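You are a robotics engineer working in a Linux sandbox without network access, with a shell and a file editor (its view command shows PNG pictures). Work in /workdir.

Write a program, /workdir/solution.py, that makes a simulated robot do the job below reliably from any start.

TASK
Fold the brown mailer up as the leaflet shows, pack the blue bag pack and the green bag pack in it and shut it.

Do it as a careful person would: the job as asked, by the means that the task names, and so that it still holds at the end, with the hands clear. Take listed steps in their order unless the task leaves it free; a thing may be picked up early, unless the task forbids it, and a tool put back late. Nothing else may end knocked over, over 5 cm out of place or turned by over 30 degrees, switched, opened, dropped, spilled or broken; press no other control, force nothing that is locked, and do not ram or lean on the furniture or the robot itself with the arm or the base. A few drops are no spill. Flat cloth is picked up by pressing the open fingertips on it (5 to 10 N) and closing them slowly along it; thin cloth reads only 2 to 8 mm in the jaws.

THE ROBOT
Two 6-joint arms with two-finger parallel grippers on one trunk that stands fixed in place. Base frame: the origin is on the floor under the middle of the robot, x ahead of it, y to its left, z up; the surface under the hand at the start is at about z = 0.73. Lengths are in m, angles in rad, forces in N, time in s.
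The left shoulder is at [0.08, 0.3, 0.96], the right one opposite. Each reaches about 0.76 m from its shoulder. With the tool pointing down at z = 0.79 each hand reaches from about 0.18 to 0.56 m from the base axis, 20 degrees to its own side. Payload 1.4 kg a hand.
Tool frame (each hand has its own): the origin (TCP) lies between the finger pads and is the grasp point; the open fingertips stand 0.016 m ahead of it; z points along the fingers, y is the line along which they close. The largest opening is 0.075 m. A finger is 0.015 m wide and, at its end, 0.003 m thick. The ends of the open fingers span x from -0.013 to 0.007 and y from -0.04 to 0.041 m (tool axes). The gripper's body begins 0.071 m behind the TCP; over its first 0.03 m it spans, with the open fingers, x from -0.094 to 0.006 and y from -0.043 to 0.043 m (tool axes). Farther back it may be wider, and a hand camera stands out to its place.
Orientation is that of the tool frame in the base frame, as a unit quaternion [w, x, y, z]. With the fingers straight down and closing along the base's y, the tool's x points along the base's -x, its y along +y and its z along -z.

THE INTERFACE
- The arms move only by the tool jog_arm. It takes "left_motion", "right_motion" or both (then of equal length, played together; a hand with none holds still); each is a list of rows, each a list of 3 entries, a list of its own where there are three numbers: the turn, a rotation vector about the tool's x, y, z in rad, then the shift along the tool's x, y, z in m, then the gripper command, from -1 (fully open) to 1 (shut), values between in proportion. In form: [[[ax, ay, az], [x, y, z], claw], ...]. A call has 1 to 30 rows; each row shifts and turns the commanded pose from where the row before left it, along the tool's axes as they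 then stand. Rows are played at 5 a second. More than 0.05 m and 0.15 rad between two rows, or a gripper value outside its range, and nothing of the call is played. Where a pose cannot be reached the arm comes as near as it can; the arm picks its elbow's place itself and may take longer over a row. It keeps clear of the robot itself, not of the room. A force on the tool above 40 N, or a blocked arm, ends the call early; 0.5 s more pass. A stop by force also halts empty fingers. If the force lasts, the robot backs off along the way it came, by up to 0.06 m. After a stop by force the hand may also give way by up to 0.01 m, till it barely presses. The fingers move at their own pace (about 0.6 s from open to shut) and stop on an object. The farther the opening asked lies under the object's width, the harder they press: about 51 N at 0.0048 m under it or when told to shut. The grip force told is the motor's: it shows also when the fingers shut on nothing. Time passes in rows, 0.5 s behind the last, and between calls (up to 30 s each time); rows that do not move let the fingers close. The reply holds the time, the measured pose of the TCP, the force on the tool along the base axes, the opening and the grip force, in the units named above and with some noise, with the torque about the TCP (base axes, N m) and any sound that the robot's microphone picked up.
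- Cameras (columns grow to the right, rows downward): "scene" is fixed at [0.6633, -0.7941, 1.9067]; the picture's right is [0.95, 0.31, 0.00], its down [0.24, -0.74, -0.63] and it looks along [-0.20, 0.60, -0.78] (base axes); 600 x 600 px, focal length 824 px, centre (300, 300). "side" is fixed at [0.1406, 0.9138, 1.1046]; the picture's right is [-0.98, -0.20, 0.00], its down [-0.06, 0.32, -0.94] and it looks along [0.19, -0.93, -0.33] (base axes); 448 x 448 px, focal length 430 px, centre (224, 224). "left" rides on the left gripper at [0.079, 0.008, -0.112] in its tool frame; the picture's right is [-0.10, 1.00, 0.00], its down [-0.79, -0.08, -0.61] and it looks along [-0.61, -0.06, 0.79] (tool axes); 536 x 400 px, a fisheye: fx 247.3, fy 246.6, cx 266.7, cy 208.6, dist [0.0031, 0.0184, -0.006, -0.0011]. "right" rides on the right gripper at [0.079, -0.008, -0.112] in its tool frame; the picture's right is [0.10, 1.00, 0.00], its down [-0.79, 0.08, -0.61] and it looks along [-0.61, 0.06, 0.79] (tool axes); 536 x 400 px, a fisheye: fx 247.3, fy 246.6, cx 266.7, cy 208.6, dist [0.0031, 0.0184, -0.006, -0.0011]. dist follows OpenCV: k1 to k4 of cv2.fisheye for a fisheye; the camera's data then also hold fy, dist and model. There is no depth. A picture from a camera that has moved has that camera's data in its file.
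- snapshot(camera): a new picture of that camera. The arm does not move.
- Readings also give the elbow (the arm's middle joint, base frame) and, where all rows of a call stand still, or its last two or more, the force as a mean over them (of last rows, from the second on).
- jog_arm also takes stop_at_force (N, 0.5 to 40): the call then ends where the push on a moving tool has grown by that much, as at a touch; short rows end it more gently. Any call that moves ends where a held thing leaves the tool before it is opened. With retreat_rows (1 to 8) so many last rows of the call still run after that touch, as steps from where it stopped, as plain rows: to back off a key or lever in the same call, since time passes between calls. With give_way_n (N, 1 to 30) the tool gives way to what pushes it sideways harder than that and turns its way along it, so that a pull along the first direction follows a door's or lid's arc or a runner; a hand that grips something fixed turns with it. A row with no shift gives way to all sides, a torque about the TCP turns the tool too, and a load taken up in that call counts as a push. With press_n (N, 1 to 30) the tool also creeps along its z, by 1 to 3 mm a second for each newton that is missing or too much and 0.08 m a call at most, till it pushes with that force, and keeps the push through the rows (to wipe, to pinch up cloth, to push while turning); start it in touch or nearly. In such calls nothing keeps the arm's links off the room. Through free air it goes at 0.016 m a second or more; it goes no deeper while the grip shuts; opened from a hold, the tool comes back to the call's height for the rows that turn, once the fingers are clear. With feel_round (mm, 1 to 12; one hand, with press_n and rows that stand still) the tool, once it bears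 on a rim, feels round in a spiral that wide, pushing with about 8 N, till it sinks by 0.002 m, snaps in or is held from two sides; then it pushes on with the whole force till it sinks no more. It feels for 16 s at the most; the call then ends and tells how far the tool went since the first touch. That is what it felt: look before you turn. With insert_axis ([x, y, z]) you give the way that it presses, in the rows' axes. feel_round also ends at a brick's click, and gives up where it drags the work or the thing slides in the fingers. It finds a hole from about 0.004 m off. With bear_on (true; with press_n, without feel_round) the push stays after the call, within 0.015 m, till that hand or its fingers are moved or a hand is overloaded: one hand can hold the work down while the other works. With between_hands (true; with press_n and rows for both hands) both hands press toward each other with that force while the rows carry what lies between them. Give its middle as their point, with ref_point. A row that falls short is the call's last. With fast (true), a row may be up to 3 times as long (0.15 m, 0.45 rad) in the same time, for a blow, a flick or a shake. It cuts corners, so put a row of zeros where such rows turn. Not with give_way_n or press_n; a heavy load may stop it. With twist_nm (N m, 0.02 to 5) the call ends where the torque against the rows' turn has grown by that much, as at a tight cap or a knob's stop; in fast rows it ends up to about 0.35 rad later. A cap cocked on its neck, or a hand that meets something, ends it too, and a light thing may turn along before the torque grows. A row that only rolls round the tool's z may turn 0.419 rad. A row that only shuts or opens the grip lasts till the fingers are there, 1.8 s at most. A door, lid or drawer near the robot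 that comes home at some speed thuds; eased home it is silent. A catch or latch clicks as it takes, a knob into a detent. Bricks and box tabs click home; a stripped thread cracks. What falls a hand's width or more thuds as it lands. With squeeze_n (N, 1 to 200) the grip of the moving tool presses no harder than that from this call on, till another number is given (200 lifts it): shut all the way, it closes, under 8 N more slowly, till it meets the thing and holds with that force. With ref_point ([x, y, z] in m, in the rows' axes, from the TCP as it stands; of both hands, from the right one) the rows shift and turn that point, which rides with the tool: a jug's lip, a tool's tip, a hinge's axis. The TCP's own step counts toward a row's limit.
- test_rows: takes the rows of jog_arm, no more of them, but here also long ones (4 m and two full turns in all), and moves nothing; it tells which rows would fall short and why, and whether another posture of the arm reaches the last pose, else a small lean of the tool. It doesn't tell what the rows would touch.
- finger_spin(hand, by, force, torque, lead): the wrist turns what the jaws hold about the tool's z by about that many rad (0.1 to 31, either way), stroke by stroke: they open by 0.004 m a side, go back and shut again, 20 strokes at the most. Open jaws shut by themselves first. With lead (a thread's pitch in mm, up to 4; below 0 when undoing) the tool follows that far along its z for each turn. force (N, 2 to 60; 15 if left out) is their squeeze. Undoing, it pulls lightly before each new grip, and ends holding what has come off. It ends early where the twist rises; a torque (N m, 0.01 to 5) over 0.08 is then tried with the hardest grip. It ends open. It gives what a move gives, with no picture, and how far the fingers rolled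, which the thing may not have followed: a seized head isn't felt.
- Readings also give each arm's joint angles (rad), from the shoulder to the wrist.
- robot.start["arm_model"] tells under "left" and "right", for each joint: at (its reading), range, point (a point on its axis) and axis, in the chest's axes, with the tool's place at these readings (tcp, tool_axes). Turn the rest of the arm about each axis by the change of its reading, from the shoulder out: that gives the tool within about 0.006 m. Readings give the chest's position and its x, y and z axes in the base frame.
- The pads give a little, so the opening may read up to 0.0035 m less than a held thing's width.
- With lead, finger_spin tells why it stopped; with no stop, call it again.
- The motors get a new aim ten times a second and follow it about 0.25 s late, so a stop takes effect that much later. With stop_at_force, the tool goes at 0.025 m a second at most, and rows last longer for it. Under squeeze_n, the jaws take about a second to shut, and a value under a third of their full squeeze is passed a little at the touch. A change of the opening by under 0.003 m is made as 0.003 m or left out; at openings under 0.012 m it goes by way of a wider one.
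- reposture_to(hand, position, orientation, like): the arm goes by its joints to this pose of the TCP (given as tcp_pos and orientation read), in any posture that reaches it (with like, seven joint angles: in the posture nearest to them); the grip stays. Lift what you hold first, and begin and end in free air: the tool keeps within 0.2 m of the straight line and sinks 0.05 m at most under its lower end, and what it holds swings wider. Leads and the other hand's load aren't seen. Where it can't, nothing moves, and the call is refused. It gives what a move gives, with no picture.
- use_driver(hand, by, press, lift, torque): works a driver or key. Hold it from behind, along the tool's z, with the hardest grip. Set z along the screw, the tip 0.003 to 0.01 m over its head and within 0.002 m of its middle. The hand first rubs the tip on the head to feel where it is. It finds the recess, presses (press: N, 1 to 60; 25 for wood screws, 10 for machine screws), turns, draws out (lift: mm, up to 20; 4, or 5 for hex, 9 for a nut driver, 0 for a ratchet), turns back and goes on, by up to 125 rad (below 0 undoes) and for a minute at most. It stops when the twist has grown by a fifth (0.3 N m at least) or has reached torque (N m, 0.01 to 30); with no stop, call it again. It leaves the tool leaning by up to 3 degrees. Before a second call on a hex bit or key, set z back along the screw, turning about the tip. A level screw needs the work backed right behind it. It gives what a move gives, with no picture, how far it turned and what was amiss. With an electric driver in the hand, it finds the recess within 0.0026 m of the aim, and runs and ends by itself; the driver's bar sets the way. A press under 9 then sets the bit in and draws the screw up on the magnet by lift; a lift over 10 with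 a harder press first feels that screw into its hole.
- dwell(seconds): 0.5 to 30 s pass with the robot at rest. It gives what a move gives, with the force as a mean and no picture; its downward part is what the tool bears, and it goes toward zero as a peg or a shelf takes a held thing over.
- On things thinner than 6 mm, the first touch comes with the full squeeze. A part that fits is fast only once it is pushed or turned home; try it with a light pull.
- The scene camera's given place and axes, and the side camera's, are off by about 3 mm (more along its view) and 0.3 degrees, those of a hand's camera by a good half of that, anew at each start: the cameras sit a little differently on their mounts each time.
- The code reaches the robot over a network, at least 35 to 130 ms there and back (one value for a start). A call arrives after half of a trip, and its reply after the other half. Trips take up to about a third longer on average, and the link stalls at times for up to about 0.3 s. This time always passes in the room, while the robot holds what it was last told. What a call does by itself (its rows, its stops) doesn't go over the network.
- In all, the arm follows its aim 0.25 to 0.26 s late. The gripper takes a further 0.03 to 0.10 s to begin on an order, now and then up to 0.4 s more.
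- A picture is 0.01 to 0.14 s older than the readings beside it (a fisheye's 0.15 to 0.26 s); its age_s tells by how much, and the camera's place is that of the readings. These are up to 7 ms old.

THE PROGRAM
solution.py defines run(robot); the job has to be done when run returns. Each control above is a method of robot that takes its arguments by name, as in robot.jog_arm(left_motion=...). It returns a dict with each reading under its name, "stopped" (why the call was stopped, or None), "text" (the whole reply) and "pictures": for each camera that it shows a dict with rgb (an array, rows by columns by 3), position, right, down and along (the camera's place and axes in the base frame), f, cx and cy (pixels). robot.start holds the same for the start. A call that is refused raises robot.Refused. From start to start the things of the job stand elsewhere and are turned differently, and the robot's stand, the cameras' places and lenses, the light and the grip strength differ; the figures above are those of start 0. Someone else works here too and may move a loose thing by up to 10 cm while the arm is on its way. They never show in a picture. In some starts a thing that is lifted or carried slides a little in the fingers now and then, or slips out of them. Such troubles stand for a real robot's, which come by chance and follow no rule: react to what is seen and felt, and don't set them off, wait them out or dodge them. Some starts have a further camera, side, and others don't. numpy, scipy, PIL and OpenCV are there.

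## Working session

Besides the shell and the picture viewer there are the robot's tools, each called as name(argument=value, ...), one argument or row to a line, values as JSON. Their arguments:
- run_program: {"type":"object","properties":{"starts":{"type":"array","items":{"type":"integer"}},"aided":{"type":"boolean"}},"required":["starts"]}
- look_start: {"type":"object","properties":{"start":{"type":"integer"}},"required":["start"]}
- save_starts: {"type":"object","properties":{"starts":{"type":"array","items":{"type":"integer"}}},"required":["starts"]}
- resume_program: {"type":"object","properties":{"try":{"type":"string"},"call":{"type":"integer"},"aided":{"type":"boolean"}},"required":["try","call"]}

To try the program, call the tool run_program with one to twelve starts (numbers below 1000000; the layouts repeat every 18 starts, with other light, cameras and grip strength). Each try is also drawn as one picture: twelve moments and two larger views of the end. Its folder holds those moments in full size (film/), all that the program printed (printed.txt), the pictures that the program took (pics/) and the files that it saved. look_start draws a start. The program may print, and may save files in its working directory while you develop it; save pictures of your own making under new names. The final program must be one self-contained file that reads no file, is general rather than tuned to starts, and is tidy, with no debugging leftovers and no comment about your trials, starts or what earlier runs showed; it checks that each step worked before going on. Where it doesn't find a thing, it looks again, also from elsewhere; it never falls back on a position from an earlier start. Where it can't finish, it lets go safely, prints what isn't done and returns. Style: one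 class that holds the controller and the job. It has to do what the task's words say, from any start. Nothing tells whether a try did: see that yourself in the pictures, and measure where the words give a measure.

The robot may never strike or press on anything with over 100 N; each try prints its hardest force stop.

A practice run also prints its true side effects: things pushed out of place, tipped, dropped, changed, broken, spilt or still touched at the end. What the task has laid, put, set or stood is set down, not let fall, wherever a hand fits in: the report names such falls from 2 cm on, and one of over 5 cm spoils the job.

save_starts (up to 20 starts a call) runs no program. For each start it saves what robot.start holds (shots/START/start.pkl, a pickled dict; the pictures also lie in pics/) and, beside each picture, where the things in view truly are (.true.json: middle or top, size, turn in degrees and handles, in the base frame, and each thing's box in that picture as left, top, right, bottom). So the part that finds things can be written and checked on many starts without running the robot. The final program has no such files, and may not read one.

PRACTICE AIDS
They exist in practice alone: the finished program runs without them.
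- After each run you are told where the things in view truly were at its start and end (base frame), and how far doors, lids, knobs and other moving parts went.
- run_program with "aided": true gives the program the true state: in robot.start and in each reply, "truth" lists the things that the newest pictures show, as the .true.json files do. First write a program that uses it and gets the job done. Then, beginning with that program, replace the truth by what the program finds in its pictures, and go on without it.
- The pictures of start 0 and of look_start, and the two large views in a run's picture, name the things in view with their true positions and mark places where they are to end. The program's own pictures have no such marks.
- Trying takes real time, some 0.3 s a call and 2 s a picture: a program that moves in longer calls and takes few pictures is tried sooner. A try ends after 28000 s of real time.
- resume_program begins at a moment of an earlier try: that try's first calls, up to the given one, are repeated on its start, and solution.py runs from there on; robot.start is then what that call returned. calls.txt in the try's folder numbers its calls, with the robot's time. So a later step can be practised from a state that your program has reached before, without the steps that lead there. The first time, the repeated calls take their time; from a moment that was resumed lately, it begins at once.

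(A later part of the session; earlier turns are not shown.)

run_program(
  starts=[2,3,9,12,16,0,5,7],
  aided=true,
)

```text
start 2: the program ran to its end; ended at 1068 s after 428 calls; force stops 1, the hardest at 40 N; side effects: none; picture: runs/056_start2/film.png
truly, at the start (base frame, m): brown mailer middle [0.435, -0.049, 0.731], turned -158.0 degrees; blue bag pack middle [0.552, 0.258, 0.738], turned -71.0 degrees; brown mailer inside top [0.437, -0.052, 0.733], turned -158.0 degrees; green bag pack middle [0.317, -0.287, 0.738], turned -96.0 degrees; brown mailer right back ear middle [0.361, -0.167, 0.731], turned to 0.0 degrees (shut 90.0, open 0.0); brown mailer right lid wing middle [0.402, -0.241, 0.731], turned to 0.0 degrees (shut 90.0, open 0.0); brown mailer right wall top middle [0.291, -0.107, 0.731], turned to 0.0 degrees (shut 90.0, open 0.0); brown mailer right outer wall middle [0.321, -0.095, 0.731], turned to -0.0 degrees (shut 90.0, open 0.0); brown mailer right inner wall middle [0.261, -0.119, 0.731], turned to 0.0 degrees (shut 90.0, open 0.0); brown mailer back wall middle [0.467, -0.126, 0.731], turned to -0.0 degrees (shut 90.0, open 0.0); brown mailer lid middle [0.498, -0.202, 0.731], turned to -0.0 degrees (shut 90.0, open 0.0); brown mailer right front ear middle [0.299, -0.015, 0.731], turned to -0.0 degrees (shut 90.0, open 0.0); brown mailer tuck flap middle [0.527, -0.274, 0.731], turned to -0.0 degrees (shut 90.0, open 0.0); brown mailer front wall middle [0.404, 0.029, 0.731], turned to 0.0 degrees (shut 90.0, open 0.0); brown mailer left lid wing middle [0.594, -0.163, 0.731], turned to 0.0 degrees (shut 90.0, open 0.0); brown mailer left back ear middle [0.571, -0.082, 0.731], turned to 0.0 degrees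 (shut 90.0, open 0.0)
truly, at the end (base frame, m): brown mailer middle [0.207, 0.265, 0.784], turned -79.0 degrees; blue bag pack middle [0.409, 0.47, 0.738], turned 1.0 degrees; brown mailer inside top [0.21, 0.266, 0.781], turned -79.0 degrees; green bag pack middle [0.413, -0.463, 0.738], turned -177.0 degrees; brown mailer left inner wall middle [0.248, 0.377, 0.798], turned to 70.8 degrees (shut 90.0, open 0.0); brown mailer left front ear middle [0.213, 0.36, 0.825], turned to 85.1 degrees (shut 90.0, open 0.0); brown mailer left wall top middle [0.23, 0.402, 0.795], turned to 39.2 degrees (shut 90.0, open 0.0); brown mailer left outer wall middle [0.209, 0.379, 0.789], turned to 51.5 degrees (shut 90.0, open 0.0); brown mailer front wall middle [0.223, 0.268, 0.847], turned to 81.4 degrees (shut 90.0, open 0.0); brown mailer left lid wing middle [0.309, 0.39, 0.732], turned to 1.3 degrees (shut 90.0, open 0.0); brown mailer left back ear middle [0.229, 0.363, 0.755], turned to 85.1 degrees (shut 90.0, open 0.0); brown mailer lid middle [0.328, 0.289, 0.732], turned to 0.0 degrees (shut 90.0, open 0.0); brown mailer tuck flap middle [0.405, 0.303, 0.732], turned to 0.2 degrees (shut 90.0, open 0.0); brown mailer back wall middle [0.248, 0.273, 0.731], turned to 77.7 degrees (shut 90.0, open 0.0); brown mailer right front ear middle [0.247, 0.18, 0.825], turned to 86.0 degrees (shut 90.0, open 0.0); brown mailer right inner wall middle [0.293, 0.17, 0.799], turned to 56.5 degrees (shut 90.0, open 0.0)
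truly, parts that move: brown mailer right back ear turns from 90 (shut) to 0 (open) degrees: 0 at the start, -10.2 to 148.9 on the way, 88.6 at the end; brown mailer right lid wing turns from 90 (shut) to 0 (open) degrees: 0 at the start, -7.7 to 3.1 on the way, 1.1 at the end; brown mailer right wall top turns from 90 (shut) to 0 (open) degrees: 0 at the start, 0 to 75.7 on the way, 40.1 at the end; brown mailer right outer wall turns from 90 (shut) to 0 (open) degrees: -0 at the start, -0 to 90.5 on the way, 48.8 at the end; brown mailer right inner wall turns from 90 (shut) to 0 (open) degrees: 0 at the start, 0 to 97.5 on the way, 56.5 at the end; brown mailer back wall turns from 90 (shut) to 0 (open) degrees: -0 at the start, -0 to 142.7 on the way, 77.7 at the end; brown mailer lid turns from 90 (shut) to 0 (open) degrees: -0 at the start, -2.1 to 4 on the way, 0 at the end; brown mailer right front ear turns from 90 (shut) to 0 (open) degrees: -0 at the start, -21.2 to 144.5 on the way, 86 at the end
Setback: stopped in row 6 (right hand): the held thing left the tool; the commanded pose is now the measured one.
Setback: the rolled side is not in the jaws.
Setback: the rolled side is not in the jaws.
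Setback: the rolled side is not in the jaws.
Setback: stopped in row 4 (right hand): the force on the tool passed its limit at 40 N (the readings are from after the stop); the commanded pose is now the measured one.
Stopped, because the mailer is not seen. Not done: roll the side walls over; put the packs in; fold the wings and the tuck flap; shut the lid.

start 3: the program ran to its end; ended at 1059 s after 423 calls; force stops 0; side effects: none; picture: runs/056_start3/film.png
truly, at the start (base frame, m): brown mailer middle [0.485, -0.023, 0.731], turned -90.0 degrees; blue bag pack middle [0.484, 0.349, 0.738], turned 135.0 degrees; brown mailer inside top [0.489, -0.023, 0.733], turned -90.0 degrees; green bag pack middle [0.613, -0.371, 0.738], turned -159.0 degrees; brown mailer left front ear middle [0.404, 0.091, 0.731], turned to -0.0 degrees (shut 90.0, open 0.0); brown mailer front wall middle [0.402, -0.023, 0.731], turned to 0.0 degrees (shut 90.0, open 0.0); brown mailer left wall top middle [0.486, 0.133, 0.731], turned to 0.0 degrees (shut 90.0, open 0.0); brown mailer left outer wall middle [0.486, 0.1, 0.731], turned to -0.0 degrees (shut 90.0, open 0.0); brown mailer left inner wall middle [0.486, 0.165, 0.731], turned to 0.0 degrees (shut 90.0, open 0.0); brown mailer left back ear middle [0.568, 0.09, 0.731], turned to 0.0 degrees (shut 90.0, open 0.0); brown mailer right front ear middle [0.403, -0.137, 0.731], turned to -0.0 degrees (shut 90.0, open 0.0); brown mailer back wall middle [0.569, -0.023, 0.731], turned to -0.0 degrees (shut 90.0, open 0.0); brown mailer right outer wall middle [0.485, -0.146, 0.731], turned to -0.0 degrees (shut 90.0, open 0.0); brown mailer left lid wing middle [0.652, 0.08, 0.731], turned to 0.0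 degrees (shut 90.0, open 0.0); brown mailer right wall top middle [0.485, -0.179, 0.731], turned to 0.0 degrees (shut 90.0, open 0.0); brown mailer right back ear middle [0.567, -0.137, 0.731], turned to 0.0 degrees (shut 90.0, open 0.0)
truly, at the end (base frame, m): brown mailer middle [0.428, -0.005, 0.731], turned -86.0 degrees; blue bag pack middle [0.432, 0.467, 0.738], turned -179.0 degrees; brown mailer inside top [0.432, -0.004, 0.733], turned -86.0 degrees; green bag pack middle [0.429, -0.467, 0.738], turned 179.0 degrees; brown mailer left inner wall middle [0.416, 0.173, 0.775], turned to 0.7 degrees (shut 90.0, open 0.0); brown mailer left wall top middle [0.418, 0.144, 0.76], turned to 0.5 degrees (shut 90.0, open 0.0); brown mailer right wall top middle [0.437, -0.141, 0.775], turned to 43.0 degrees (shut 90.0, open 0.0); brown mailer right inner wall middle [0.436, -0.121, 0.799], turned to 49.4 degrees (shut 90.0, open 0.0); brown mailer left outer wall middle [0.42, 0.115, 0.745], turned to 26.8 degrees (shut 90.0, open 0.0); brown mailer left lid wing middle [0.497, 0.104, 0.841], turned to 1.4 degrees (shut 90.0, open 0.0); brown mailer left front ear middle [0.39, 0.086, 0.761], turned to 83.5 degrees (shut 90.0, open 0.0); brown mailer right outer wall middle [0.435, -0.119, 0.752], turned to 42.9 degrees (shut 90.0, open 0.0); brown mailer right front ear middle [0.402, -0.098, 0.761], turned to 86.8 degrees (shut 90.0, open 0.0); brown mailer left back ear middle [0.458, 0.09, 0.764], turned to 83.6 degrees (shut 90.0, open 0.0); brown mailer right lid wing middle [0.512, -0.103, 0.841], turned to -1.3 degrees (shut 90.0, open 0.0); brown mailer right back ear middle [0.47, -0.092, 0.764], turned to 89.7 degrees (shut 90.0, open 0.0)
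truly, parts that move: brown mailer left front ear turns from 90 (shut) to 0 (open) degrees: -0 at the start, -19.2 to 140.1 on the way, 83.5 at the end; brown mailer front wall turns from 90 (shut) to 0 (open) degrees: 0 at the start, 0 to 144.9 on the way, 86.9 at the end; brown mailer left wall top turns from 90 (shut) to 0 (open) degrees: 0 at the start, -0.1 to 8.5 on the way, 0.5 at the end; brown mailer left outer wall turns from 90 (shut) to 0 (open) degrees: -0 at the start, -0.1 to 39.6 on the way, 26.8 at the end; brown mailer left inner wall turns from 90 (shut) to 0 (open) degrees: 0 at the start, 0 to 7.6 on the way, 0.7 at the end; brown mailer left back ear turns from 90 (shut) to 0 (open) degrees: 0 at the start, -1.2 to 151.7 on the way, 83.6 at the end; brown mailer right front ear turns from 90 (shut) to 0 (open) degrees: -0 at the start, -19.2 to 145.5 on the way, 86.8 at the end; brown mailer back wall turns from 90 (shut) to 0 (open) degrees: -0 at the start, -0 to 142.3 on the way, 78.3 at the end
Setback: stopped in row 6 (right hand): the held thing left the tool; the commanded pose is now the measured one.
Setback: the rolled side is not in the jaws.
Setback: the rolled side is not in the jaws.
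Setback: the rolled side is not in the jaws.
Setback: the rolled side is not in the jaws.
Setback: the rolled side is not in the jaws.
Stopped, because the panel ('outer', 1) does not stay folded. Not done: roll the side walls over; put the packs in; fold the wings and the tuck flap; shut the lid.

start 9: the program ran to its end; ended at 568 s after 243 calls; force stops 0; side effects: none; picture: runs/056_start9/film.png
truly, at the start (base frame, m): brown mailer middle [0.533, -0.047, 0.731], turned 47.0 degrees; blue bag pack middle [0.489, 0.256, 0.738], turned -22.0 degrees; brown mailer inside top [0.53, -0.045, 0.733], turned 47.0 degrees; green bag pack middle [0.354, -0.359, 0.738], turned 30.0 degrees; brown mailer tuck flap middle [0.354, 0.117, 0.731], turned to -0.0 degrees (shut 90.0, open 0.0); brown mailer left inner wall middle [0.406, -0.186, 0.731], turned to 0.0 degrees (shut 90.0, open 0.0); brown mailer lid middle [0.411, 0.065, 0.731], turned to -0.0 degrees (shut 90.0, open 0.0); brown mailer left wall top middle [0.427, -0.162, 0.731], turned to 0.0 degrees (shut 90.0, open 0.0); brown mailer left lid wing middle [0.341, -0.011, 0.731], turned to 0.0 degrees (shut 90.0, open 0.0); brown mailer left outer wall middle [0.45, -0.138, 0.731], turned to -0.0 degrees (shut 90.0, open 0.0); brown mailer left back ear middle [0.396, -0.076, 0.731], turned to 0.0 degrees (shut 90.0, open 0.0); brown mailer right lid wing middle [0.481, 0.141, 0.731], turned to 0.0 degrees (shut 90.0, open 0.0); brown mailer left front ear middle [0.516, -0.187, 0.731], turned to -0.0 degrees (shut 90.0, open 0.0); brown mailer back wall middle [0.471, 0.009, 0.731], turned to -0.0 degrees (shut 90.0, open 0.0); brown mailer right back ear middle [0.549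, 0.092, 0.731], turned to 0.0 degrees (shut 90.0, open 0.0); brown mailer front wall middle [0.594, -0.104, 0.731], turned to 0.0 degrees (shut 90.0, open 0.0)
truly, at the end (base frame, m): brown mailer middle [0.465, 0.013, 0.732], turned -79.0 degrees; blue bag pack middle [0.405, 0.469, 0.738], turned 1.0 degrees; brown mailer inside top [0.469, 0.013, 0.733], turned -79.0 degrees; green bag pack middle [0.405, -0.456, 0.738], turned 0.0 degrees; brown mailer left inner wall middle [0.429, 0.197, 0.733], turned to 0.0 degrees (shut 90.0, open 0.0); brown mailer left wall top middle [0.435, 0.166, 0.732], turned to 0.7 degrees (shut 90.0, open 0.0); brown mailer left front ear middle [0.386, 0.113, 0.759], turned to -5.2 degrees (shut 90.0, open 0.0); brown mailer right front ear middle [0.429, -0.11, 0.759], turned to -4.9 degrees (shut 90.0, open 0.0); brown mailer right inner wall middle [0.5, -0.172, 0.732], turned to 0.1 degrees (shut 90.0, open 0.0); brown mailer left lid wing middle [0.515, 0.128, 0.842], turned to -1.5 degrees (shut 90.0, open 0.0); brown mailer left outer wall middle [0.441, 0.133, 0.732], turned to 0.4 degrees (shut 90.0, open 0.0); brown mailer left back ear middle [0.501, 0.135, 0.759], turned to -1.1 degrees (shut 90.0, open 0.0); brown mailer right wall top middle [0.494, -0.14, 0.732], turned to 0.2 degrees (shut 90.0, open 0.0); brown mailer right outer wall middle [0.488, -0.108, 0.732], turned to -0.0 degrees (shut 90.0, open 0.0); brown mailer right lid wing middle [0.554, -0.076, 0.842], turned to 1.3 degrees (shut 90.0, open 0.0); brown mailer right back ear middle [0.544, -0.088, 0.759], turned to -1.2 degrees (shut 90.0, open 0.0)
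truly, parts that move: brown mailer tuck flap turns from 90 (shut) to 0 (open) degrees: -0 at the start, -0 to 0.1 on the way, 0.1 at the end; brown mailer left inner wall turns from 90 (shut) to 0 (open) degrees: 0 at the start, 0 to 0 on the way, 0 at the end; brown mailer lid turns from 90 (shut) to 0 (open) degrees: -0 at the start, -0 to 0.8 on the way, 0.1 at the end; brown mailer left wall top turns from 90 (shut) to 0 (open) degrees: 0 at the start, 0 to 0.8 on the way, 0.7 at the end; brown mailer left lid wing turns from 90 (shut) to 0 (open) degrees: 0 at the start, -1.5 to 1.4 on the way, -1.5 at the end; brown mailer left outer wall turns from 90 (shut) to 0 (open) degrees: -0 at the start, -0 to 7.8 on the way, 0.4 at the end; brown mailer left back ear turns from 90 (shut) to 0 (open) degrees: 0 at the start, -9.9 to 1.5 on the way, -1.1 at the end; brown mailer right lid wing turns from 90 (shut) to 0 (open) degrees: 0 at the start, 0 to 1.9 on the way, 1.3 at the end
Setback: the front wall is not in the jaws.
Setback: the front wall is not in the jaws.
Setback: the front wall is not in the jaws.
Setback: the front wall is not in the jaws.
Setback: the front wall is not in the jaws.
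Stopped, because the panel ('front ear', 1) does not stay folded. Not done: fold the ears in; roll the side walls over; put the packs in; fold the wings and the tuck flap; shut the lid.

start 12: the program ran to its end; ended at 1109 s after 403 calls; force stops 0; side effects: none; picture: runs/056_start12/film.png
truly, at the start (base frame, m): brown mailer middle [0.422, 0.109, 0.731], turned 19.0 degrees; blue bag pack middle [0.526, 0.44, 0.738], turned -21.0 degrees; brown mailer inside top [0.421, 0.113, 0.733], turned 19.0 degrees; green bag pack middle [0.292, -0.182, 0.738], turned 158.0 degrees; brown mailer left front ear middle [0.341, -0.006, 0.731], turned to -0.0 degrees (shut 90.0, open 0.0); brown mailer left inner wall middle [0.244, 0.048, 0.731], turned to 0.0 degrees (shut 90.0, open 0.0); brown mailer left wall top middle [0.275, 0.058, 0.731], turned to 0.0 degrees (shut 90.0, open 0.0); brown mailer left outer wall middle [0.306, 0.069, 0.731], turned to -0.0 degrees (shut 90.0, open 0.0); brown mailer front wall middle [0.449, 0.03, 0.731], turned to 0.0 degrees (shut 90.0, open 0.0); brown mailer left back ear middle [0.288, 0.15, 0.731], turned to 0.0 degrees (shut 90.0, open 0.0); brown mailer tuck flap middle [0.342, 0.339, 0.731], turned to -0.0 degrees (shut 90.0, open 0.0); brown mailer back wall middle [0.395, 0.188, 0.731], turned to -0.0 degrees (shut 90.0, open 0.0); brown mailer left lid wing middle [0.27, 0.232, 0.731], turned to 0.0 degrees (shut 90.0, open 0.0); brown mailer lid middle [0.368, 0.266, 0.731], turned to -0.0 degrees (shut 90.0, open 0.0); brown mailer right front ear middle [0.556, 0.068, 0.731], turned to -0.0 degrees (shut 90.0, open 0.0); brown mailer right lid wing middle [0.466, 0.3, 0.731], turned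 to 0.0 degrees (shut 90.0, open 0.0)
truly, at the end (base frame, m): brown mailer middle [0.456, -0.047, 0.731], turned 12.0 degrees; blue bag pack middle [0.452, -0.051, 0.741], turned 13.0 degrees; brown mailer inside top [0.456, -0.043, 0.733], turned 12.0 degrees; green bag pack middle [0.454, -0.05, 0.758], turned 13.0 degrees; brown mailer left front ear middle [0.375, -0.096, 0.76], turned to 89.5 degrees (shut 90.0, open 0.0); brown mailer left wall top middle [0.368, -0.066, 0.791], turned to 80.9 degrees (shut 90.0, open 0.0); brown mailer front wall middle [0.468, -0.101, 0.761], turned to 89.3 degrees (shut 90.0, open 0.0); brown mailer left outer wall middle [0.365, -0.067, 0.761], turned to 89.6 degrees (shut 90.0, open 0.0); brown mailer left inner wall middle [0.372, -0.066, 0.763], turned to 98.3 degrees (shut 90.0, open 0.0); brown mailer tuck flap middle [0.467, -0.098, 0.76], turned to 88.1 degrees (shut 90.0, open 0.0); brown mailer left lid wing middle [0.381, -0.063, 0.767], turned to 103.3 degrees (shut 90.0, open 0.0); brown mailer left back ear middle [0.362, -0.037, 0.759], turned to 89.5 degrees (shut 90.0, open 0.0); brown mailer lid middle [0.456, -0.047, 0.788], turned to 91.4 degrees (shut 90.0, open 0.0); brown mailer right front ear middle [0.551, -0.058, 0.76], turned to 89.5 degrees (shut 90.0, open 0.0); brown mailer back wall middle [0.445, 0.005, 0.761], turned to 91.1 degrees (shut 90.0, open 0.0); brown mailer right wall top middle [0.545, -0.028, 0.791], turned to 79.1 degrees (shut 90.0, open 0.0)
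truly, parts that move: brown mailer left front ear turns from 90 (shut) to 0 (open) degrees: -0 at the start, -20 to 145.5 on the way, 89.5 at the end; brown mailer left inner wall turns from 90 (shut) to 0 (open) degrees: 0 at the start, 0 to 110.4 on the way, 98.3 at the end; brown mailer left wall top turns from 90 (shut) to 0 (open) degrees: 0 at the start, 0 to 98.2 on the way, 80.9 at the end; brown mailer left outer wall turns from 90 (shut) to 0 (open) degrees: -0 at the start, -0 to 90.5 on the way, 89.6 at the end; brown mailer front wall turns from 90 (shut) to 0 (open) degrees: 0 at the start, 0 to 145.2 on the way, 89.3 at the end; brown mailer left back ear turns from 90 (shut) to 0 (open) degrees: 0 at the start, -10.1 to 153 on the way, 89.5 at the end; brown mailer tuck flap turns from 90 (shut) to 0 (open) degrees: -0 at the start, -1.3 to 115.7 on the way, 88.1 at the end; brown mailer back wall turns from 90 (shut) to 0 (open) degrees: -0 at the start, -0.2 to 142.7 on the way, 91.1 at the end
The mailer is folded, packed and shut.

start 16: the program ran to its end; ended at 1332 s after 510 calls; force stops 0; side effects: none; picture: runs/056_start16/film.png
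truly, at the start (base frame, m): brown mailer middle [0.508, -0.143, 0.731], turned 29.0 degrees; blue bag pack middle [0.609, 0.276, 0.738], turned 138.0 degrees; brown mailer inside top [0.506, -0.139, 0.733], turned 29.0 degrees; green bag pack middle [0.58, -0.358, 0.738], turned -87.0 degrees; brown mailer left inner wall middle [0.344, -0.235, 0.731], turned to -0.0 degrees (shut 90.0, open 0.0); brown mailer left front ear middle [0.449, -0.27, 0.731], turned to -0.0 degrees (shut 90.0, open 0.0); brown mailer left wall top middle [0.372, -0.219, 0.731], turned to -0.0 degrees (shut 90.0, open 0.0); brown mailer left outer wall middle [0.401, -0.203, 0.731], turned to -0.0 degrees (shut 90.0, open 0.0)
truly, at the end (base frame, m): brown mailer middle [0.461, -0.041, 0.731], turned 12.0 degrees; blue bag pack middle [0.462, -0.043, 0.741], turned -167.0 degrees; brown mailer inside top [0.46, -0.037, 0.733], turned 12.0 degrees; green bag pack middle [0.456, -0.045, 0.758], turned -165.0 degrees; brown mailer left front ear middle [0.379, -0.089, 0.76], turned to 89.5 degrees (shut 90.0, open 0.0); brown mailer left wall top middle [0.373, -0.059, 0.791], turned to 80.8 degrees (shut 90.0, open 0.0); brown mailer left outer wall middle [0.369, -0.06, 0.761], turned to 89.6 degrees (shut 90.0, open 0.0); brown mailer left inner wall middle [0.376, -0.059, 0.763], turned to 98.4 degrees (shut 90.0, open 0.0); brown mailer left lid wing middle [0.385, -0.056, 0.767], turned to 103.2 degrees (shut 90.0, open 0.0); brown mailer front wall middle [0.472, -0.095, 0.761], turned to 89.3 degrees (shut 90.0, open 0.0); brown mailer tuck flap middle [0.471, -0.092, 0.76], turned to 88.2 degrees (shut 90.0, open 0.0); brown mailer left back ear middle [0.367, -0.03,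 0.759], turned to 89.5 degrees (shut 90.0, open 0.0); brown mailer lid middle [0.461, -0.041, 0.788], turned to 91.4 degrees (shut 90.0, open 0.0); brown mailer back wall middle [0.45, 0.011, 0.761], turned to 91.1 degrees (shut 90.0, open 0.0)
truly, parts that move: brown mailer left inner wall turns from 90 (shut) to 0 (open) degrees: -0 at the start, -0 to 108.8 on the way, 98.4 at the end; brown mailer left front ear turns from 90 (shut) to 0 (open) degrees: -0 at the start, -19.2 to 151.7 on the way, 89.5 at the end; brown mailer left wall top turns from 90 (shut) to 0 (open) degrees: -0 at the start, -0 to 94.7 on the way, 80.8 at the end; brown mailer left outer wall turns from 90 (shut) to 0 (open) degrees: -0 at the start, -0.7 to 90.4 on the way, 89.6 at the end; brown mailer left back ear turns from 90 (shut) to 0 (open) degrees: 0 at the start, -10.8 to 145.1 on the way, 89.5 at the end; brown mailer front wall turns from 90 (shut) to 0 (open) degrees: 0 at the start, 0 to 144.8 on the way, 89.3 at the end; brown mailer tuck flap turns from 90 (shut) to 0 (open) degrees: -0 at the start, -0.5 to 115.7 on the way, 88.2 at the end; brown mailer left lid wing turns from 90 (shut) to 0 (open) degrees: 0 at the start, -1.3 to 172 on the way, 103.2 at the end
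Setback: the front wall is not in the jaws.
Setback: the front wall is not in the jaws.
Setback: the blue pack is not seen in the middle of the mailer.
Setback: stopped in row 4 (right hand): the held thing left the tool; the commanded pose is now the measured one.
The mailer is folded, packed and shut.

start 0: the program ran to its end; ended at 444 s after 227 calls; force stops 0; side effects: none; picture: runs/056_start0/film.png
truly, at the start (base frame, m): brown mailer middle [0.349, 0.043, 0.731], turned 68.0 degrees; blue bag pack middle [0.283, 0.397, 0.738], turned 19.0 degrees; brown mailer inside top [0.345, 0.044, 0.733], turned 68.0 degrees; green bag pack middle [0.537, -0.073, 0.738], turned 99.0 degrees; brown mailer right back ear middle [0.314, 0.179, 0.731], turned to 0.0 degrees (shut 90.0, open 0.0); brown mailer right inner wall middle [0.418, 0.218, 0.731], turned to 0.0 degrees (shut 90.0, open 0.0); brown mailer right lid wing middle [0.233, 0.2, 0.731], turned to 0.0 degrees (shut 90.0, open 0.0); brown mailer right wall top middle [0.406, 0.188, 0.731], turned to 0.0 degrees (shut 90.0, open 0.0); brown mailer right outer wall middle [0.394, 0.157, 0.731], turned to -0.0 degrees (shut 90.0, open 0.0); brown mailer right front ear middle [0.467, 0.119, 0.731], turned to -0.0 degrees (shut 90.0, open 0.0); brown mailer back wall middle [0.271, 0.074, 0.731], turned to -0.0 degrees (shut 90.0, open 0.0); brown mailer lid middle [0.195, 0.104, 0.731], turned to -0.0 degrees (shut 90.0, open 0.0); brown mailer tuck flap middle [0.122, 0.132, 0.731], turned to -0.0 degrees (shut 90.0, open 0.0); brown mailer left inner wall middle [0.28, -0.132, 0.731], turned to 0.0 degrees (shut 90.0, open 0.0); brown mailer front wall middle [0.426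, 0.012, 0.731], turned to 0.0 degrees (shut 90.0, open 0.0); brown mailer left wall top middle [0.292, -0.102, 0.731], turned to 0.0 degrees (shut 90.0, open 0.0)
truly, at the end (base frame, m): brown mailer middle [0.41, -0.049, 0.732], turned -23.0 degrees; blue bag pack middle [0.369, 0.472, 0.738], turned -1.0 degrees; brown mailer inside top [0.412, -0.046, 0.733], turned -23.0 degrees; green bag pack middle [0.379, -0.466, 0.738], turned 0.0 degrees; brown mailer left lid wing middle [0.381, 0.144, 0.732], turned to 0.0 degrees (shut 90.0, open 0.0); brown mailer front wall middle [0.378, -0.126, 0.732], turned to 0.0 degrees (shut 90.0, open 0.0); brown mailer right front ear middle [0.482, -0.17, 0.732], turned to 0.1 degrees (shut 90.0, open 0.0); brown mailer tuck flap middle [0.507, 0.175, 0.732], turned to 0.0 degrees (shut 90.0, open 0.0); brown mailer left front ear middle [0.274, -0.08, 0.732], turned to 0.1 degrees (shut 90.0, open 0.0); brown mailer left back ear middle [0.338, 0.071, 0.732], turned to 0.0 degrees (shut 90.0, open 0.0); brown mailer lid middle [0.476, 0.103, 0.732], turned to -0.0 degrees (shut 90.0, open 0.0); brown mailer right outer wall middle [0.524, -0.098, 0.732], turned to 0.0 degrees (shut 90.0, open 0.0); brown mailer right wall top middle [0.554, -0.111, 0.732], turned to 0.4 degrees (shut 90.0, open 0.0); brown mailer left inner wall middle [0.238, 0.025, 0.732], turned to 0.0 degrees (shut 90.0, open 0.0); brown mailer right inner wall middle [0.583, -0.124, 0.732], turned to 0.1 degrees (shut 90.0, open 0.0); brown mailer left wall top middle [0.267, 0.012, 0.732], turned to -0.0 degrees (shut 90.0, open 0.0)
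truly, parts that move: brown mailer right back ear turns from 90 (shut) to 0 (open) degrees: 0 at the start, 0 to 0 on the way, 0 at the end; brown mailer right inner wall turns from 90 (shut) to 0 (open) degrees: 0 at the start, 0 to 0.1 on the way, 0.1 at the end; brown mailer right lid wing turns from 90 (shut) to 0 (open) degrees: 0 at the start, 0 to 0 on the way, 0 at the end; brown mailer right wall top turns from 90 (shut) to 0 (open) degrees: 0 at the start, 0 to 0.4 on the way, 0.4 at the end; brown mailer right outer wall turns from 90 (shut) to 0 (open) degrees: -0 at the start, -0 to -0 on the way, 0 at the end; brown mailer right front ear turns from 90 (shut) to 0 (open) degrees: -0 at the start, -0 to 0.1 on the way, 0.1 at the end; brown mailer back wall turns from 90 (shut) to 0 (open) degrees: -0 at the start, -0 to -0 on the way, -0 at the end; brown mailer lid turns from 90 (shut) to 0 (open) degrees: -0 at the start, -0 to -0 on the way, -0 at the end
Setback: the front wall is not in the jaws.
Setback: the edge of the front wall is not pinched.
Setback: the edge of the front wall is not pinched.
Setback: the edge of the front wall is not pinched.
Setback: the edge of the front wall is not pinched.
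Stopped, because the panel front does not stay folded. Not done: raise the front and back walls; fold the ears in; roll the side walls over; put the packs in; fold the wings and the tuck flap; shut the lid.

start 5: the program ran to its end; ended at 829 s after 312 calls; force stops 0; side effects: none; picture: runs/056_start5/film.png
truly, at the start (base frame, m): brown mailer middle [0.353, 0.128, 0.731], turned 142.0 degrees; blue bag pack middle [0.431, 0.421, 0.738], turned 2.0 degrees; brown mailer inside top [0.35, 0.125, 0.733], turned 142.0 degrees; green bag pack middle [0.402, -0.294, 0.738], turned 122.0 degrees; brown mailer right front ear middle [0.315, 0.263, 0.731], turned to -0.0 degrees (shut 90.0, open 0.0); brown mailer right outer wall middle [0.256, 0.204, 0.731], turned to -0.0 degrees (shut 90.0, open 0.0); brown mailer right wall top middle [0.231, 0.225, 0.731], turned to -0.0 degrees (shut 90.0, open 0.0); brown mailer right inner wall middle [0.205, 0.245, 0.731], turned to -0.0 degrees (shut 90.0, open 0.0); brown mailer front wall middle [0.404, 0.193, 0.731], turned to 0.0 degrees (shut 90.0, open 0.0); brown mailer right back ear middle [0.213, 0.134, 0.731], turned to 0.0 degrees (shut 90.0, open 0.0); brown mailer back wall middle [0.301, 0.063, 0.731], turned to -0.0 degrees (shut 90.0, open 0.0); brown mailer left front ear middle [0.493, 0.122, 0.731], turned to -0.0 degrees (shut 90.0, open 0.0); brown mailer right lid wing middle [0.169, 0.062, 0.731], turned to -0.0 degrees (shut 90.0, open 0.0); brown mailer left outer wall middle [0.449, 0.052, 0.731], turned to -0.0 degrees (shut 90.0, open 0.0); brown mailer lid middle [0.25, -0.002, 0.731], turned to -0.0 degrees (shut 90.0, open 0.0); brown mailer left back ear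 middle [0.391, -0.007, 0.731], turned to 0.0 degrees (shut 90.0, open 0.0)
truly, at the end (base frame, m): brown mailer middle [0.192, -0.312, 0.785], turned -91.0 degrees; blue bag pack middle [0.431, 0.421, 0.738], turned 2.0 degrees; brown mailer inside top [0.194, -0.312, 0.781], turned -91.0 degrees; green bag pack middle [0.402, -0.468, 0.738], turned 179.0 degrees; brown mailer right front ear middle [0.216, -0.404, 0.822], turned to 87.3 degrees (shut 90.0, open 0.0); brown mailer front wall middle [0.213, -0.313, 0.845], turned to 84.3 degrees (shut 90.0, open 0.0); brown mailer right inner wall middle [0.253, -0.416, 0.794], turned to 70.2 degrees (shut 90.0, open 0.0); brown mailer right wall top middle [0.239, -0.443, 0.792], turned to 37.5 degrees (shut 90.0, open 0.0); brown mailer right outer wall middle [0.213, -0.424, 0.788], turned to 51.6 degrees (shut 90.0, open 0.0); brown mailer right back ear middle [0.226, -0.405, 0.755], turned to 85.7 degrees (shut 90.0, open 0.0); brown mailer right lid wing middle [0.309, -0.418, 0.732], turned to 1.2 degrees (shut 90.0, open 0.0); brown mailer lid middle [0.311, -0.314, 0.732], turned to 0.3 degrees (shut 90.0, open 0.0); brown mailer left front ear middle [0.219, -0.222, 0.822], turned to 87.4 degrees (shut 90.0, open 0.0); brown mailer tuck flap middle [0.389, -0.316, 0.733], turned to 0.7 degrees (shut 90.0, open 0.0); brown mailer back wall middle [0.229, -0.313, 0.731], turned to 82.1 degrees (shut 90.0, open 0.0); brown mailer left back ear middle [0.229, -0.223, 0.755], turned to 89.5 degrees (shut 90.0, open 0.0)
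truly, parts that move: brown mailer right front ear turns from 90 (shut) to 0 (open) degrees: -0 at the start, -21.3 to 147 on the way, 87.3 at the end; brown mailer right outer wall turns from 90 (shut) to 0 (open) degrees: -0 at the start, -0 to 90.4 on the way, 51.6 at the end; brown mailer right wall top turns from 90 (shut) to 0 (open) degrees: -0 at the start, -0 to 74.3 on the way, 37.5 at the end; brown mailer right inner wall turns from 90 (shut) to 0 (open) degrees: -0 at the start, -0 to 119.6 on the way, 70.2 at the end; brown mailer front wall turns from 90 (shut) to 0 (open) degrees: 0 at the start, 0 to 145.7 on the way, 84.3 at the end; brown mailer right back ear turns from 90 (shut) to 0 (open) degrees: 0 at the start, -9.8 to 147.1 on the way, 85.7 at the end; brown mailer back wall turns from 90 (shut) to 0 (open) degrees: -0 at the start, -0.1 to 142.5 on the way, 82.1 at the end; brown mailer left front ear turns from 90 (shut) to 0 (open) degrees: -0 at the start, -21.3 to 147.9 on the way, 87.4 at the end
Setback: the front wall is not in the jaws.
Setback: the edge of the front wall is not pinched.
Stopped, because the mailer is not seen. Not done: roll the side walls over; put the packs in; fold the wings and the tuck flap; shut the lid.

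start 7: the program ran to its end; ended at 942 s after 387 calls; force stops 0; side effects: none; picture: runs/056_start7/film.png
truly, at the start (base frame, m): brown mailer middle [0.428, -0.045, 0.731], turned -76.0 degrees; blue bag pack middle [0.487, 0.255, 0.738], turned 167.0 degrees; brown mailer inside top [0.431, -0.044, 0.733], turned -76.0 degrees; green bag pack middle [0.616, -0.266, 0.738], turned 96.0 degrees; brown mailer left front ear middle [0.321, 0.046, 0.731], turned to -0.0 degrees (shut 90.0, open 0.0); brown mailer left wall top middle [0.39, 0.107, 0.731], turned to 0.0 degrees (shut 90.0, open 0.0); brown mailer left inner wall middle [0.383, 0.138, 0.731], turned to 0.0 degrees (shut 90.0, open 0.0); brown mailer left outer wall middle [0.398, 0.075, 0.731], turned to -0.0 degrees (shut 90.0, open 0.0); brown mailer left back ear middle [0.48, 0.085, 0.731], turned to 0.0 degrees (shut 90.0, open 0.0); brown mailer front wall middle [0.347, -0.065, 0.731], turned to 0.0 degrees (shut 90.0, open 0.0); brown mailer back wall middle [0.509, -0.025, 0.731], turned to -0.0 degrees (shut 90.0, open 0.0); brown mailer left lid wing middle [0.564, 0.095, 0.731], turned to 0.0 degrees (shut 90.0, open 0.0); brown mailer right front ear middle [0.375, -0.175, 0.731], turned to -0.0 degrees (shut 90.0, open 0.0); brown mailer lid middle [0.588, -0.005, 0.731], turned to -0.0 degrees (shut 90.0, open 0.0); brown mailer right outer wall middle [0.457, -0.164, 0.731], turned to -0.0 degrees (shut 90.0, open 0.0); brown mailer right back ear middle [0.534, -0.136, 0.731], turned to 0.0 degrees (shut 90.0, open 0.0)
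truly, at the end (base frame, m): brown mailer middle [0.424, -0.004, 0.731], turned -86.0 degrees; blue bag pack middle [0.409, 0.466, 0.738], turned -178.0 degrees; brown mailer inside top [0.428, -0.003, 0.733], turned -86.0 degrees; green bag pack middle [0.42, -0.47, 0.738], turned 0.0 degrees; brown mailer left inner wall middle [0.413, 0.171, 0.78], turned to 0.7 degrees (shut 90.0, open 0.0); brown mailer left wall top middle [0.415, 0.143, 0.763], turned to 0.5 degrees (shut 90.0, open 0.0); brown mailer left lid wing middle [0.477, 0.103, 0.843], turned to -0.1 degrees (shut 90.0, open 0.0); brown mailer left outer wall middle [0.417, 0.115, 0.746], turned to 30.3 degrees (shut 90.0, open 0.0); brown mailer left front ear middle [0.389, 0.085, 0.759], turned to 87.8 degrees (shut 90.0, open 0.0); brown mailer right wall top middle [0.43, -0.094, 0.791], turned to 80.4 degrees (shut 90.0, open 0.0); brown mailer right lid wing middle [0.491, -0.103, 0.843], turned to -1.3 degrees (shut 90.0, open 0.0); brown mailer left back ear middle [0.45, 0.089, 0.76], turned to 87.1 degrees (shut 90.0, open 0.0); brown mailer right front ear middle [0.4, -0.095, 0.759], turned to 89.5 degrees (shut 90.0, open 0.0); brown mailer right outer wall middle [0.43, -0.097, 0.761], turned to 89.6 degrees (shut 90.0, open 0.0); brown mailer right inner wall middle [0.43, -0.09, 0.763], turned to 98.8 degrees (shut 90.0, open 0.0); brown mailer right back ear middle [0.461, -0.092, 0.76], turned to 89.5 degrees (shut 90.0, open 0.0)
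truly, parts that move: brown mailer left front ear turns from 90 (shut) to 0 (open) degrees: -0 at the start, -21 to 147 on the way, 87.8 at the end; brown mailer left wall top turns from 90 (shut) to 0 (open) degrees: 0 at the start, 0 to 8.3 on the way, 0.5 at the end; brown mailer left inner wall turns from 90 (shut) to 0 (open) degrees: 0 at the start, 0 to 7.4 on the way, 0.7 at the end; brown mailer left outer wall turns from 90 (shut) to 0 (open) degrees: -0 at the start, -0 to 42.1 on the way, 30.3 at the end; brown mailer left back ear turns from 90 (shut) to 0 (open) degrees: 0 at the start, -11.6 to 149 on the way, 87.1 at the end; brown mailer front wall turns from 90 (shut) to 0 (open) degrees: 0 at the start, 0 to 145.6 on the way, 90.9 at the end; brown mailer back wall turns from 90 (shut) to 0 (open) degrees: -0 at the start, -0.1 to 143.1 on the way, 87.9 at the end; brown mailer left lid wing turns from 90 (shut) to 0 (open) degrees: 0 at the start, -0.6 to 1.1 on the way, -0.1 at the end
Setback: stopped in row 12 (right hand): the arm was blocked; the commanded pose is now the measured one.
Setback: the rolled side is not in the jaws.
Setback: the rolled side is not in the jaws.
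Setback: the rolled side is not in the jaws.
Setback: the rolled side is not in the jaws.
Setback: the rolled side is not in the jaws.
Stopped, because the panel ('outer', 1) does not stay folded. Not done: roll the side walls over; put the packs in; fold the wings and the tuck flap; shut the lid.
```

```bash
cd /workdir; cat > lf.sh <<'E'
#!/bin/bash
grep -v -E "\] (camera|blank|pack|near|laid)" runs/$1/full.txt | sed -E 's/ F\[[^]]*\]//g' | cut -c1-${2:-190}
E
chmod +x lf.sh; for s in 0 9; do echo == $s; ./lf.sh 056_start$s; done
```

```text
== 0
[29] astride l[ 190.7 -306.7    4.3] w75.1 | [349  43 158] z-0 t0 
[30] gripped l[ 189.9 -306.4    4.1] w54.2 | [349  43 158] z-0 t0 
[31] aside l[ 136.4 -408.3    3.2] w54.2 | [349  43 158] z-0 t0 
[49] astride r[-220.2  134.     4.9] w75.1 | [349  43 158] z-0 t0 
[50] gripped r[-218.8  135.     3.6] w53.8 | [349  43 158] z-0 t0 
[51] aside r[-210.7  463.7    2.6] w53.8 | [349  43 158] z-0 t0 
MARK ready 109 t=248.0
[116] pinch l[-84.4  50.4   6.2] w62.8 | [410 -49  67] z-0 t0 front=8
[118] wedge r[-84.5 -64.5  18.6] w26.5 | [411 -48  67] z0 t0 
[119] grip front wall r[-92.4 -71.2  16.2] w0.0 | [411 -48  67] z0 t0 
[119] WITHDRAW the front wall is not in the jaws
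[133] look [408.6 -49.3  66.5] 0.95 615 err [-2.4 -2.3 -0.5] t0 front=2(0)
[140] pinch l[-87.2  49.7   6.2] w55.1 | [409 -50  67] z0 t0 front=8
[140] WITHDRAW the edge of the front wall is not pinched
[154] look [406.9 -51.5  66.9] 0.94 604 err [-3.1 -2.5 -0.1] t0 front=3(0)
[161] pinch l[-84.1  50.8   6.1] w54.4 | [409 -51  67] z0 t0 
[161] WITHDRAW the edge of the front wall is not pinched
[175] look [407.8 -51.4  66.7] 0.94 602 err [-2.2 -2.4 -0.3] t0 front=3(0)
[182] pinch l[-82.9  50.2   5.7] w53.5 | [410 -50  67] z0 t0 
[182] WITHDRAW the edge of the front wall is not pinched
[196] look [408.4 -50.3  66.4] 0.95 597 err [-2.6 -2.3 -0.6] t0 front=2(0)
[203] pinch l[-93.   52.7   6.7] w54.4 | [410 -51  67] z0 t0 
[203] WITHDRAW the edge of the front wall is not pinched
[217] look [407.7 -51.4  66.6] 0.98 601 err [-2.3 -2.4 -0.4] t0 front=2(0)
[217] WITHDRAW the panel front does not stay folded
== 9
[26] astride l[ 237.8 -195.2    2.6] w75.0 | [533 -47 137] z-0 t0 
[27] gripped l[ 237.  -196.1    2. ] w54.0 | [533 -47 137] z-0 t0 
[28] aside l[ 448.7 -297.4    8.6] w53.9 | [533 -47 137] z-0 t0 
[37] astride r[-85.  350.7   4. ] w75.0 | [533 -47 137] z-0 t0 
[38] gripped r[-85.5 350.4   4. ] w53.9 | [533 -47 137] z-0 t0 
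[39] aside r[-185.7  386.9    5.4] w53.9 | [533 -47 137] z-0 t0 
MARK ready 93 t=203.8
[100] pinch l[-85.6  50.7   5.9] w57.7 | [443 -43  66] z-0 t0 front=9
[102] wedge r[-86.8 -67.2  14.2] w26.0 | [443 -35  68] z-0 t0 front=11
[103] grip front wall r[-85.  -66.9  14.2] w2.5 | [444 -31  68] z-0 t0 front=21
[114] look [442.3 -18.9  87.9] 0.85 602 err [-2.7 -4.9 -0.1] t0 front=45(49)
MARK start_front_wall 114 t=253.9
[116] grip front wall r[-72.6 -23.6  22.9] w2.5 | [446  -7  89] z0 t0 front=43
[121] swung r[ 56.5 -29.4 142.8] w2.7 l[ 73.7 -16.7  -0.7] w0.0 | [432  -9 102] z54 t85 back=85 front=10
[124] grip front wall r[-72.6 -25.6  27.7] w2.5 | [441 -60 103] z2 t1 back=38 front=48
[127] look [438.  -71.5 103.5] 0.65 352 err [ -3.  -12.5  -0.5] t2 back=34(38)
MARK start_back_wall 127 t=312.3
[130] grip front wall r[-53.5 -27.8  36. ] w2.7 | [445 -64 103] z0 t0 back=39 front=89 Lfe=-5 Rfe=-5
[134] look [443.  -92.7  39.9] 0.85 364 err [-5.  -6.7 -1.1] t0 back=38(39)
[135] grip back ear l[ 78.6 123.7  21.1] w2.0 | [448 -88  40] z0 t0 back=37 front=84 Lfe=-5 Rfe=-5
[141] over l[ 20.8 121.6  20.7] w3.5 | [ 435 -129    4] z12 t8 back=143 front=96 Lbe=-10 Lfe=-9 Lo=8 Rfe=-5
[148] look [435.7  -3.6   4.7] 0.83 618 err [-2.3 -5.6 -0.3] t0 front=75(86) back=84(84)
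MARK stand_back_wall 148 t=418.9
[151] grip front wall r[-67.   48.2  27. ] w0.0 | [442   3   6] z-0 t0 back=83 front=86 Lfe=-5 Rfe=-5
[151] WITHDRAW the front wall is not in the jaws
[165] look [442.5  -1.5   5.9] 0.77 594 err [-1.5 -5.5 -1.1] t0 front=75(86) back=83(83) Lfe=-0(-5)
[168] grip front wall r[-67.3  48.8  27.8] w0.0 | [448   6   7] z-0 t0 back=82 front=86 Lfe=-5 Rfe=-5
[168] WITHDRAW the front wall is not in the jaws
[182] look [448.6   1.1   7.7] 0.83 581 err [-1.4 -4.9 -0.3] t0 front=75(86) back=82(82) Lfe=1(-5)
[185] grip front wall r[-68.2  48.   29.8] w0.0 | [453   8   9] z-0 t0 back=82 front=86 Lfe=-5 Rfe=-5
[185] WITHDRAW the front wall is not in the jaws
[199] look [453.4   2.9   8.5] 0.81 583 err [-0.6 -5.1 -0.5] t0 front=75(86) back=82(82) Lfe=1(-5)
[202] grip front wall r[-68.7  48.1  28.7] w0.0 | [459  10  10] z0 t0 back=81 front=86 Lfe=-5 Rfe=-5
[202] WITHDRAW the front wall is not in the jaws
[216] look [458.5   4.2   9.6] 0.81 579 err [-0.5 -5.8 -0.4] t0 front=75(86) back=82(81) Lfe=1(-5)
[219] grip front wall r[-67.1  47.3  31. ] w0.0 | [464  12  11] z-0 t0 back=81 front=86 Lfe=-5 Rfe=-5
[219] WITHDRAW the front wall is not in the jaws
[233] look [463.5   7.7  10.5] 0.81 576 err [-1.5 -5.3 -0.5] t0 front=75(86) back=81(81) Lfe=1(-5)
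[233] WITHDRAW the panel ('front ear', 1) does not stay folded
```

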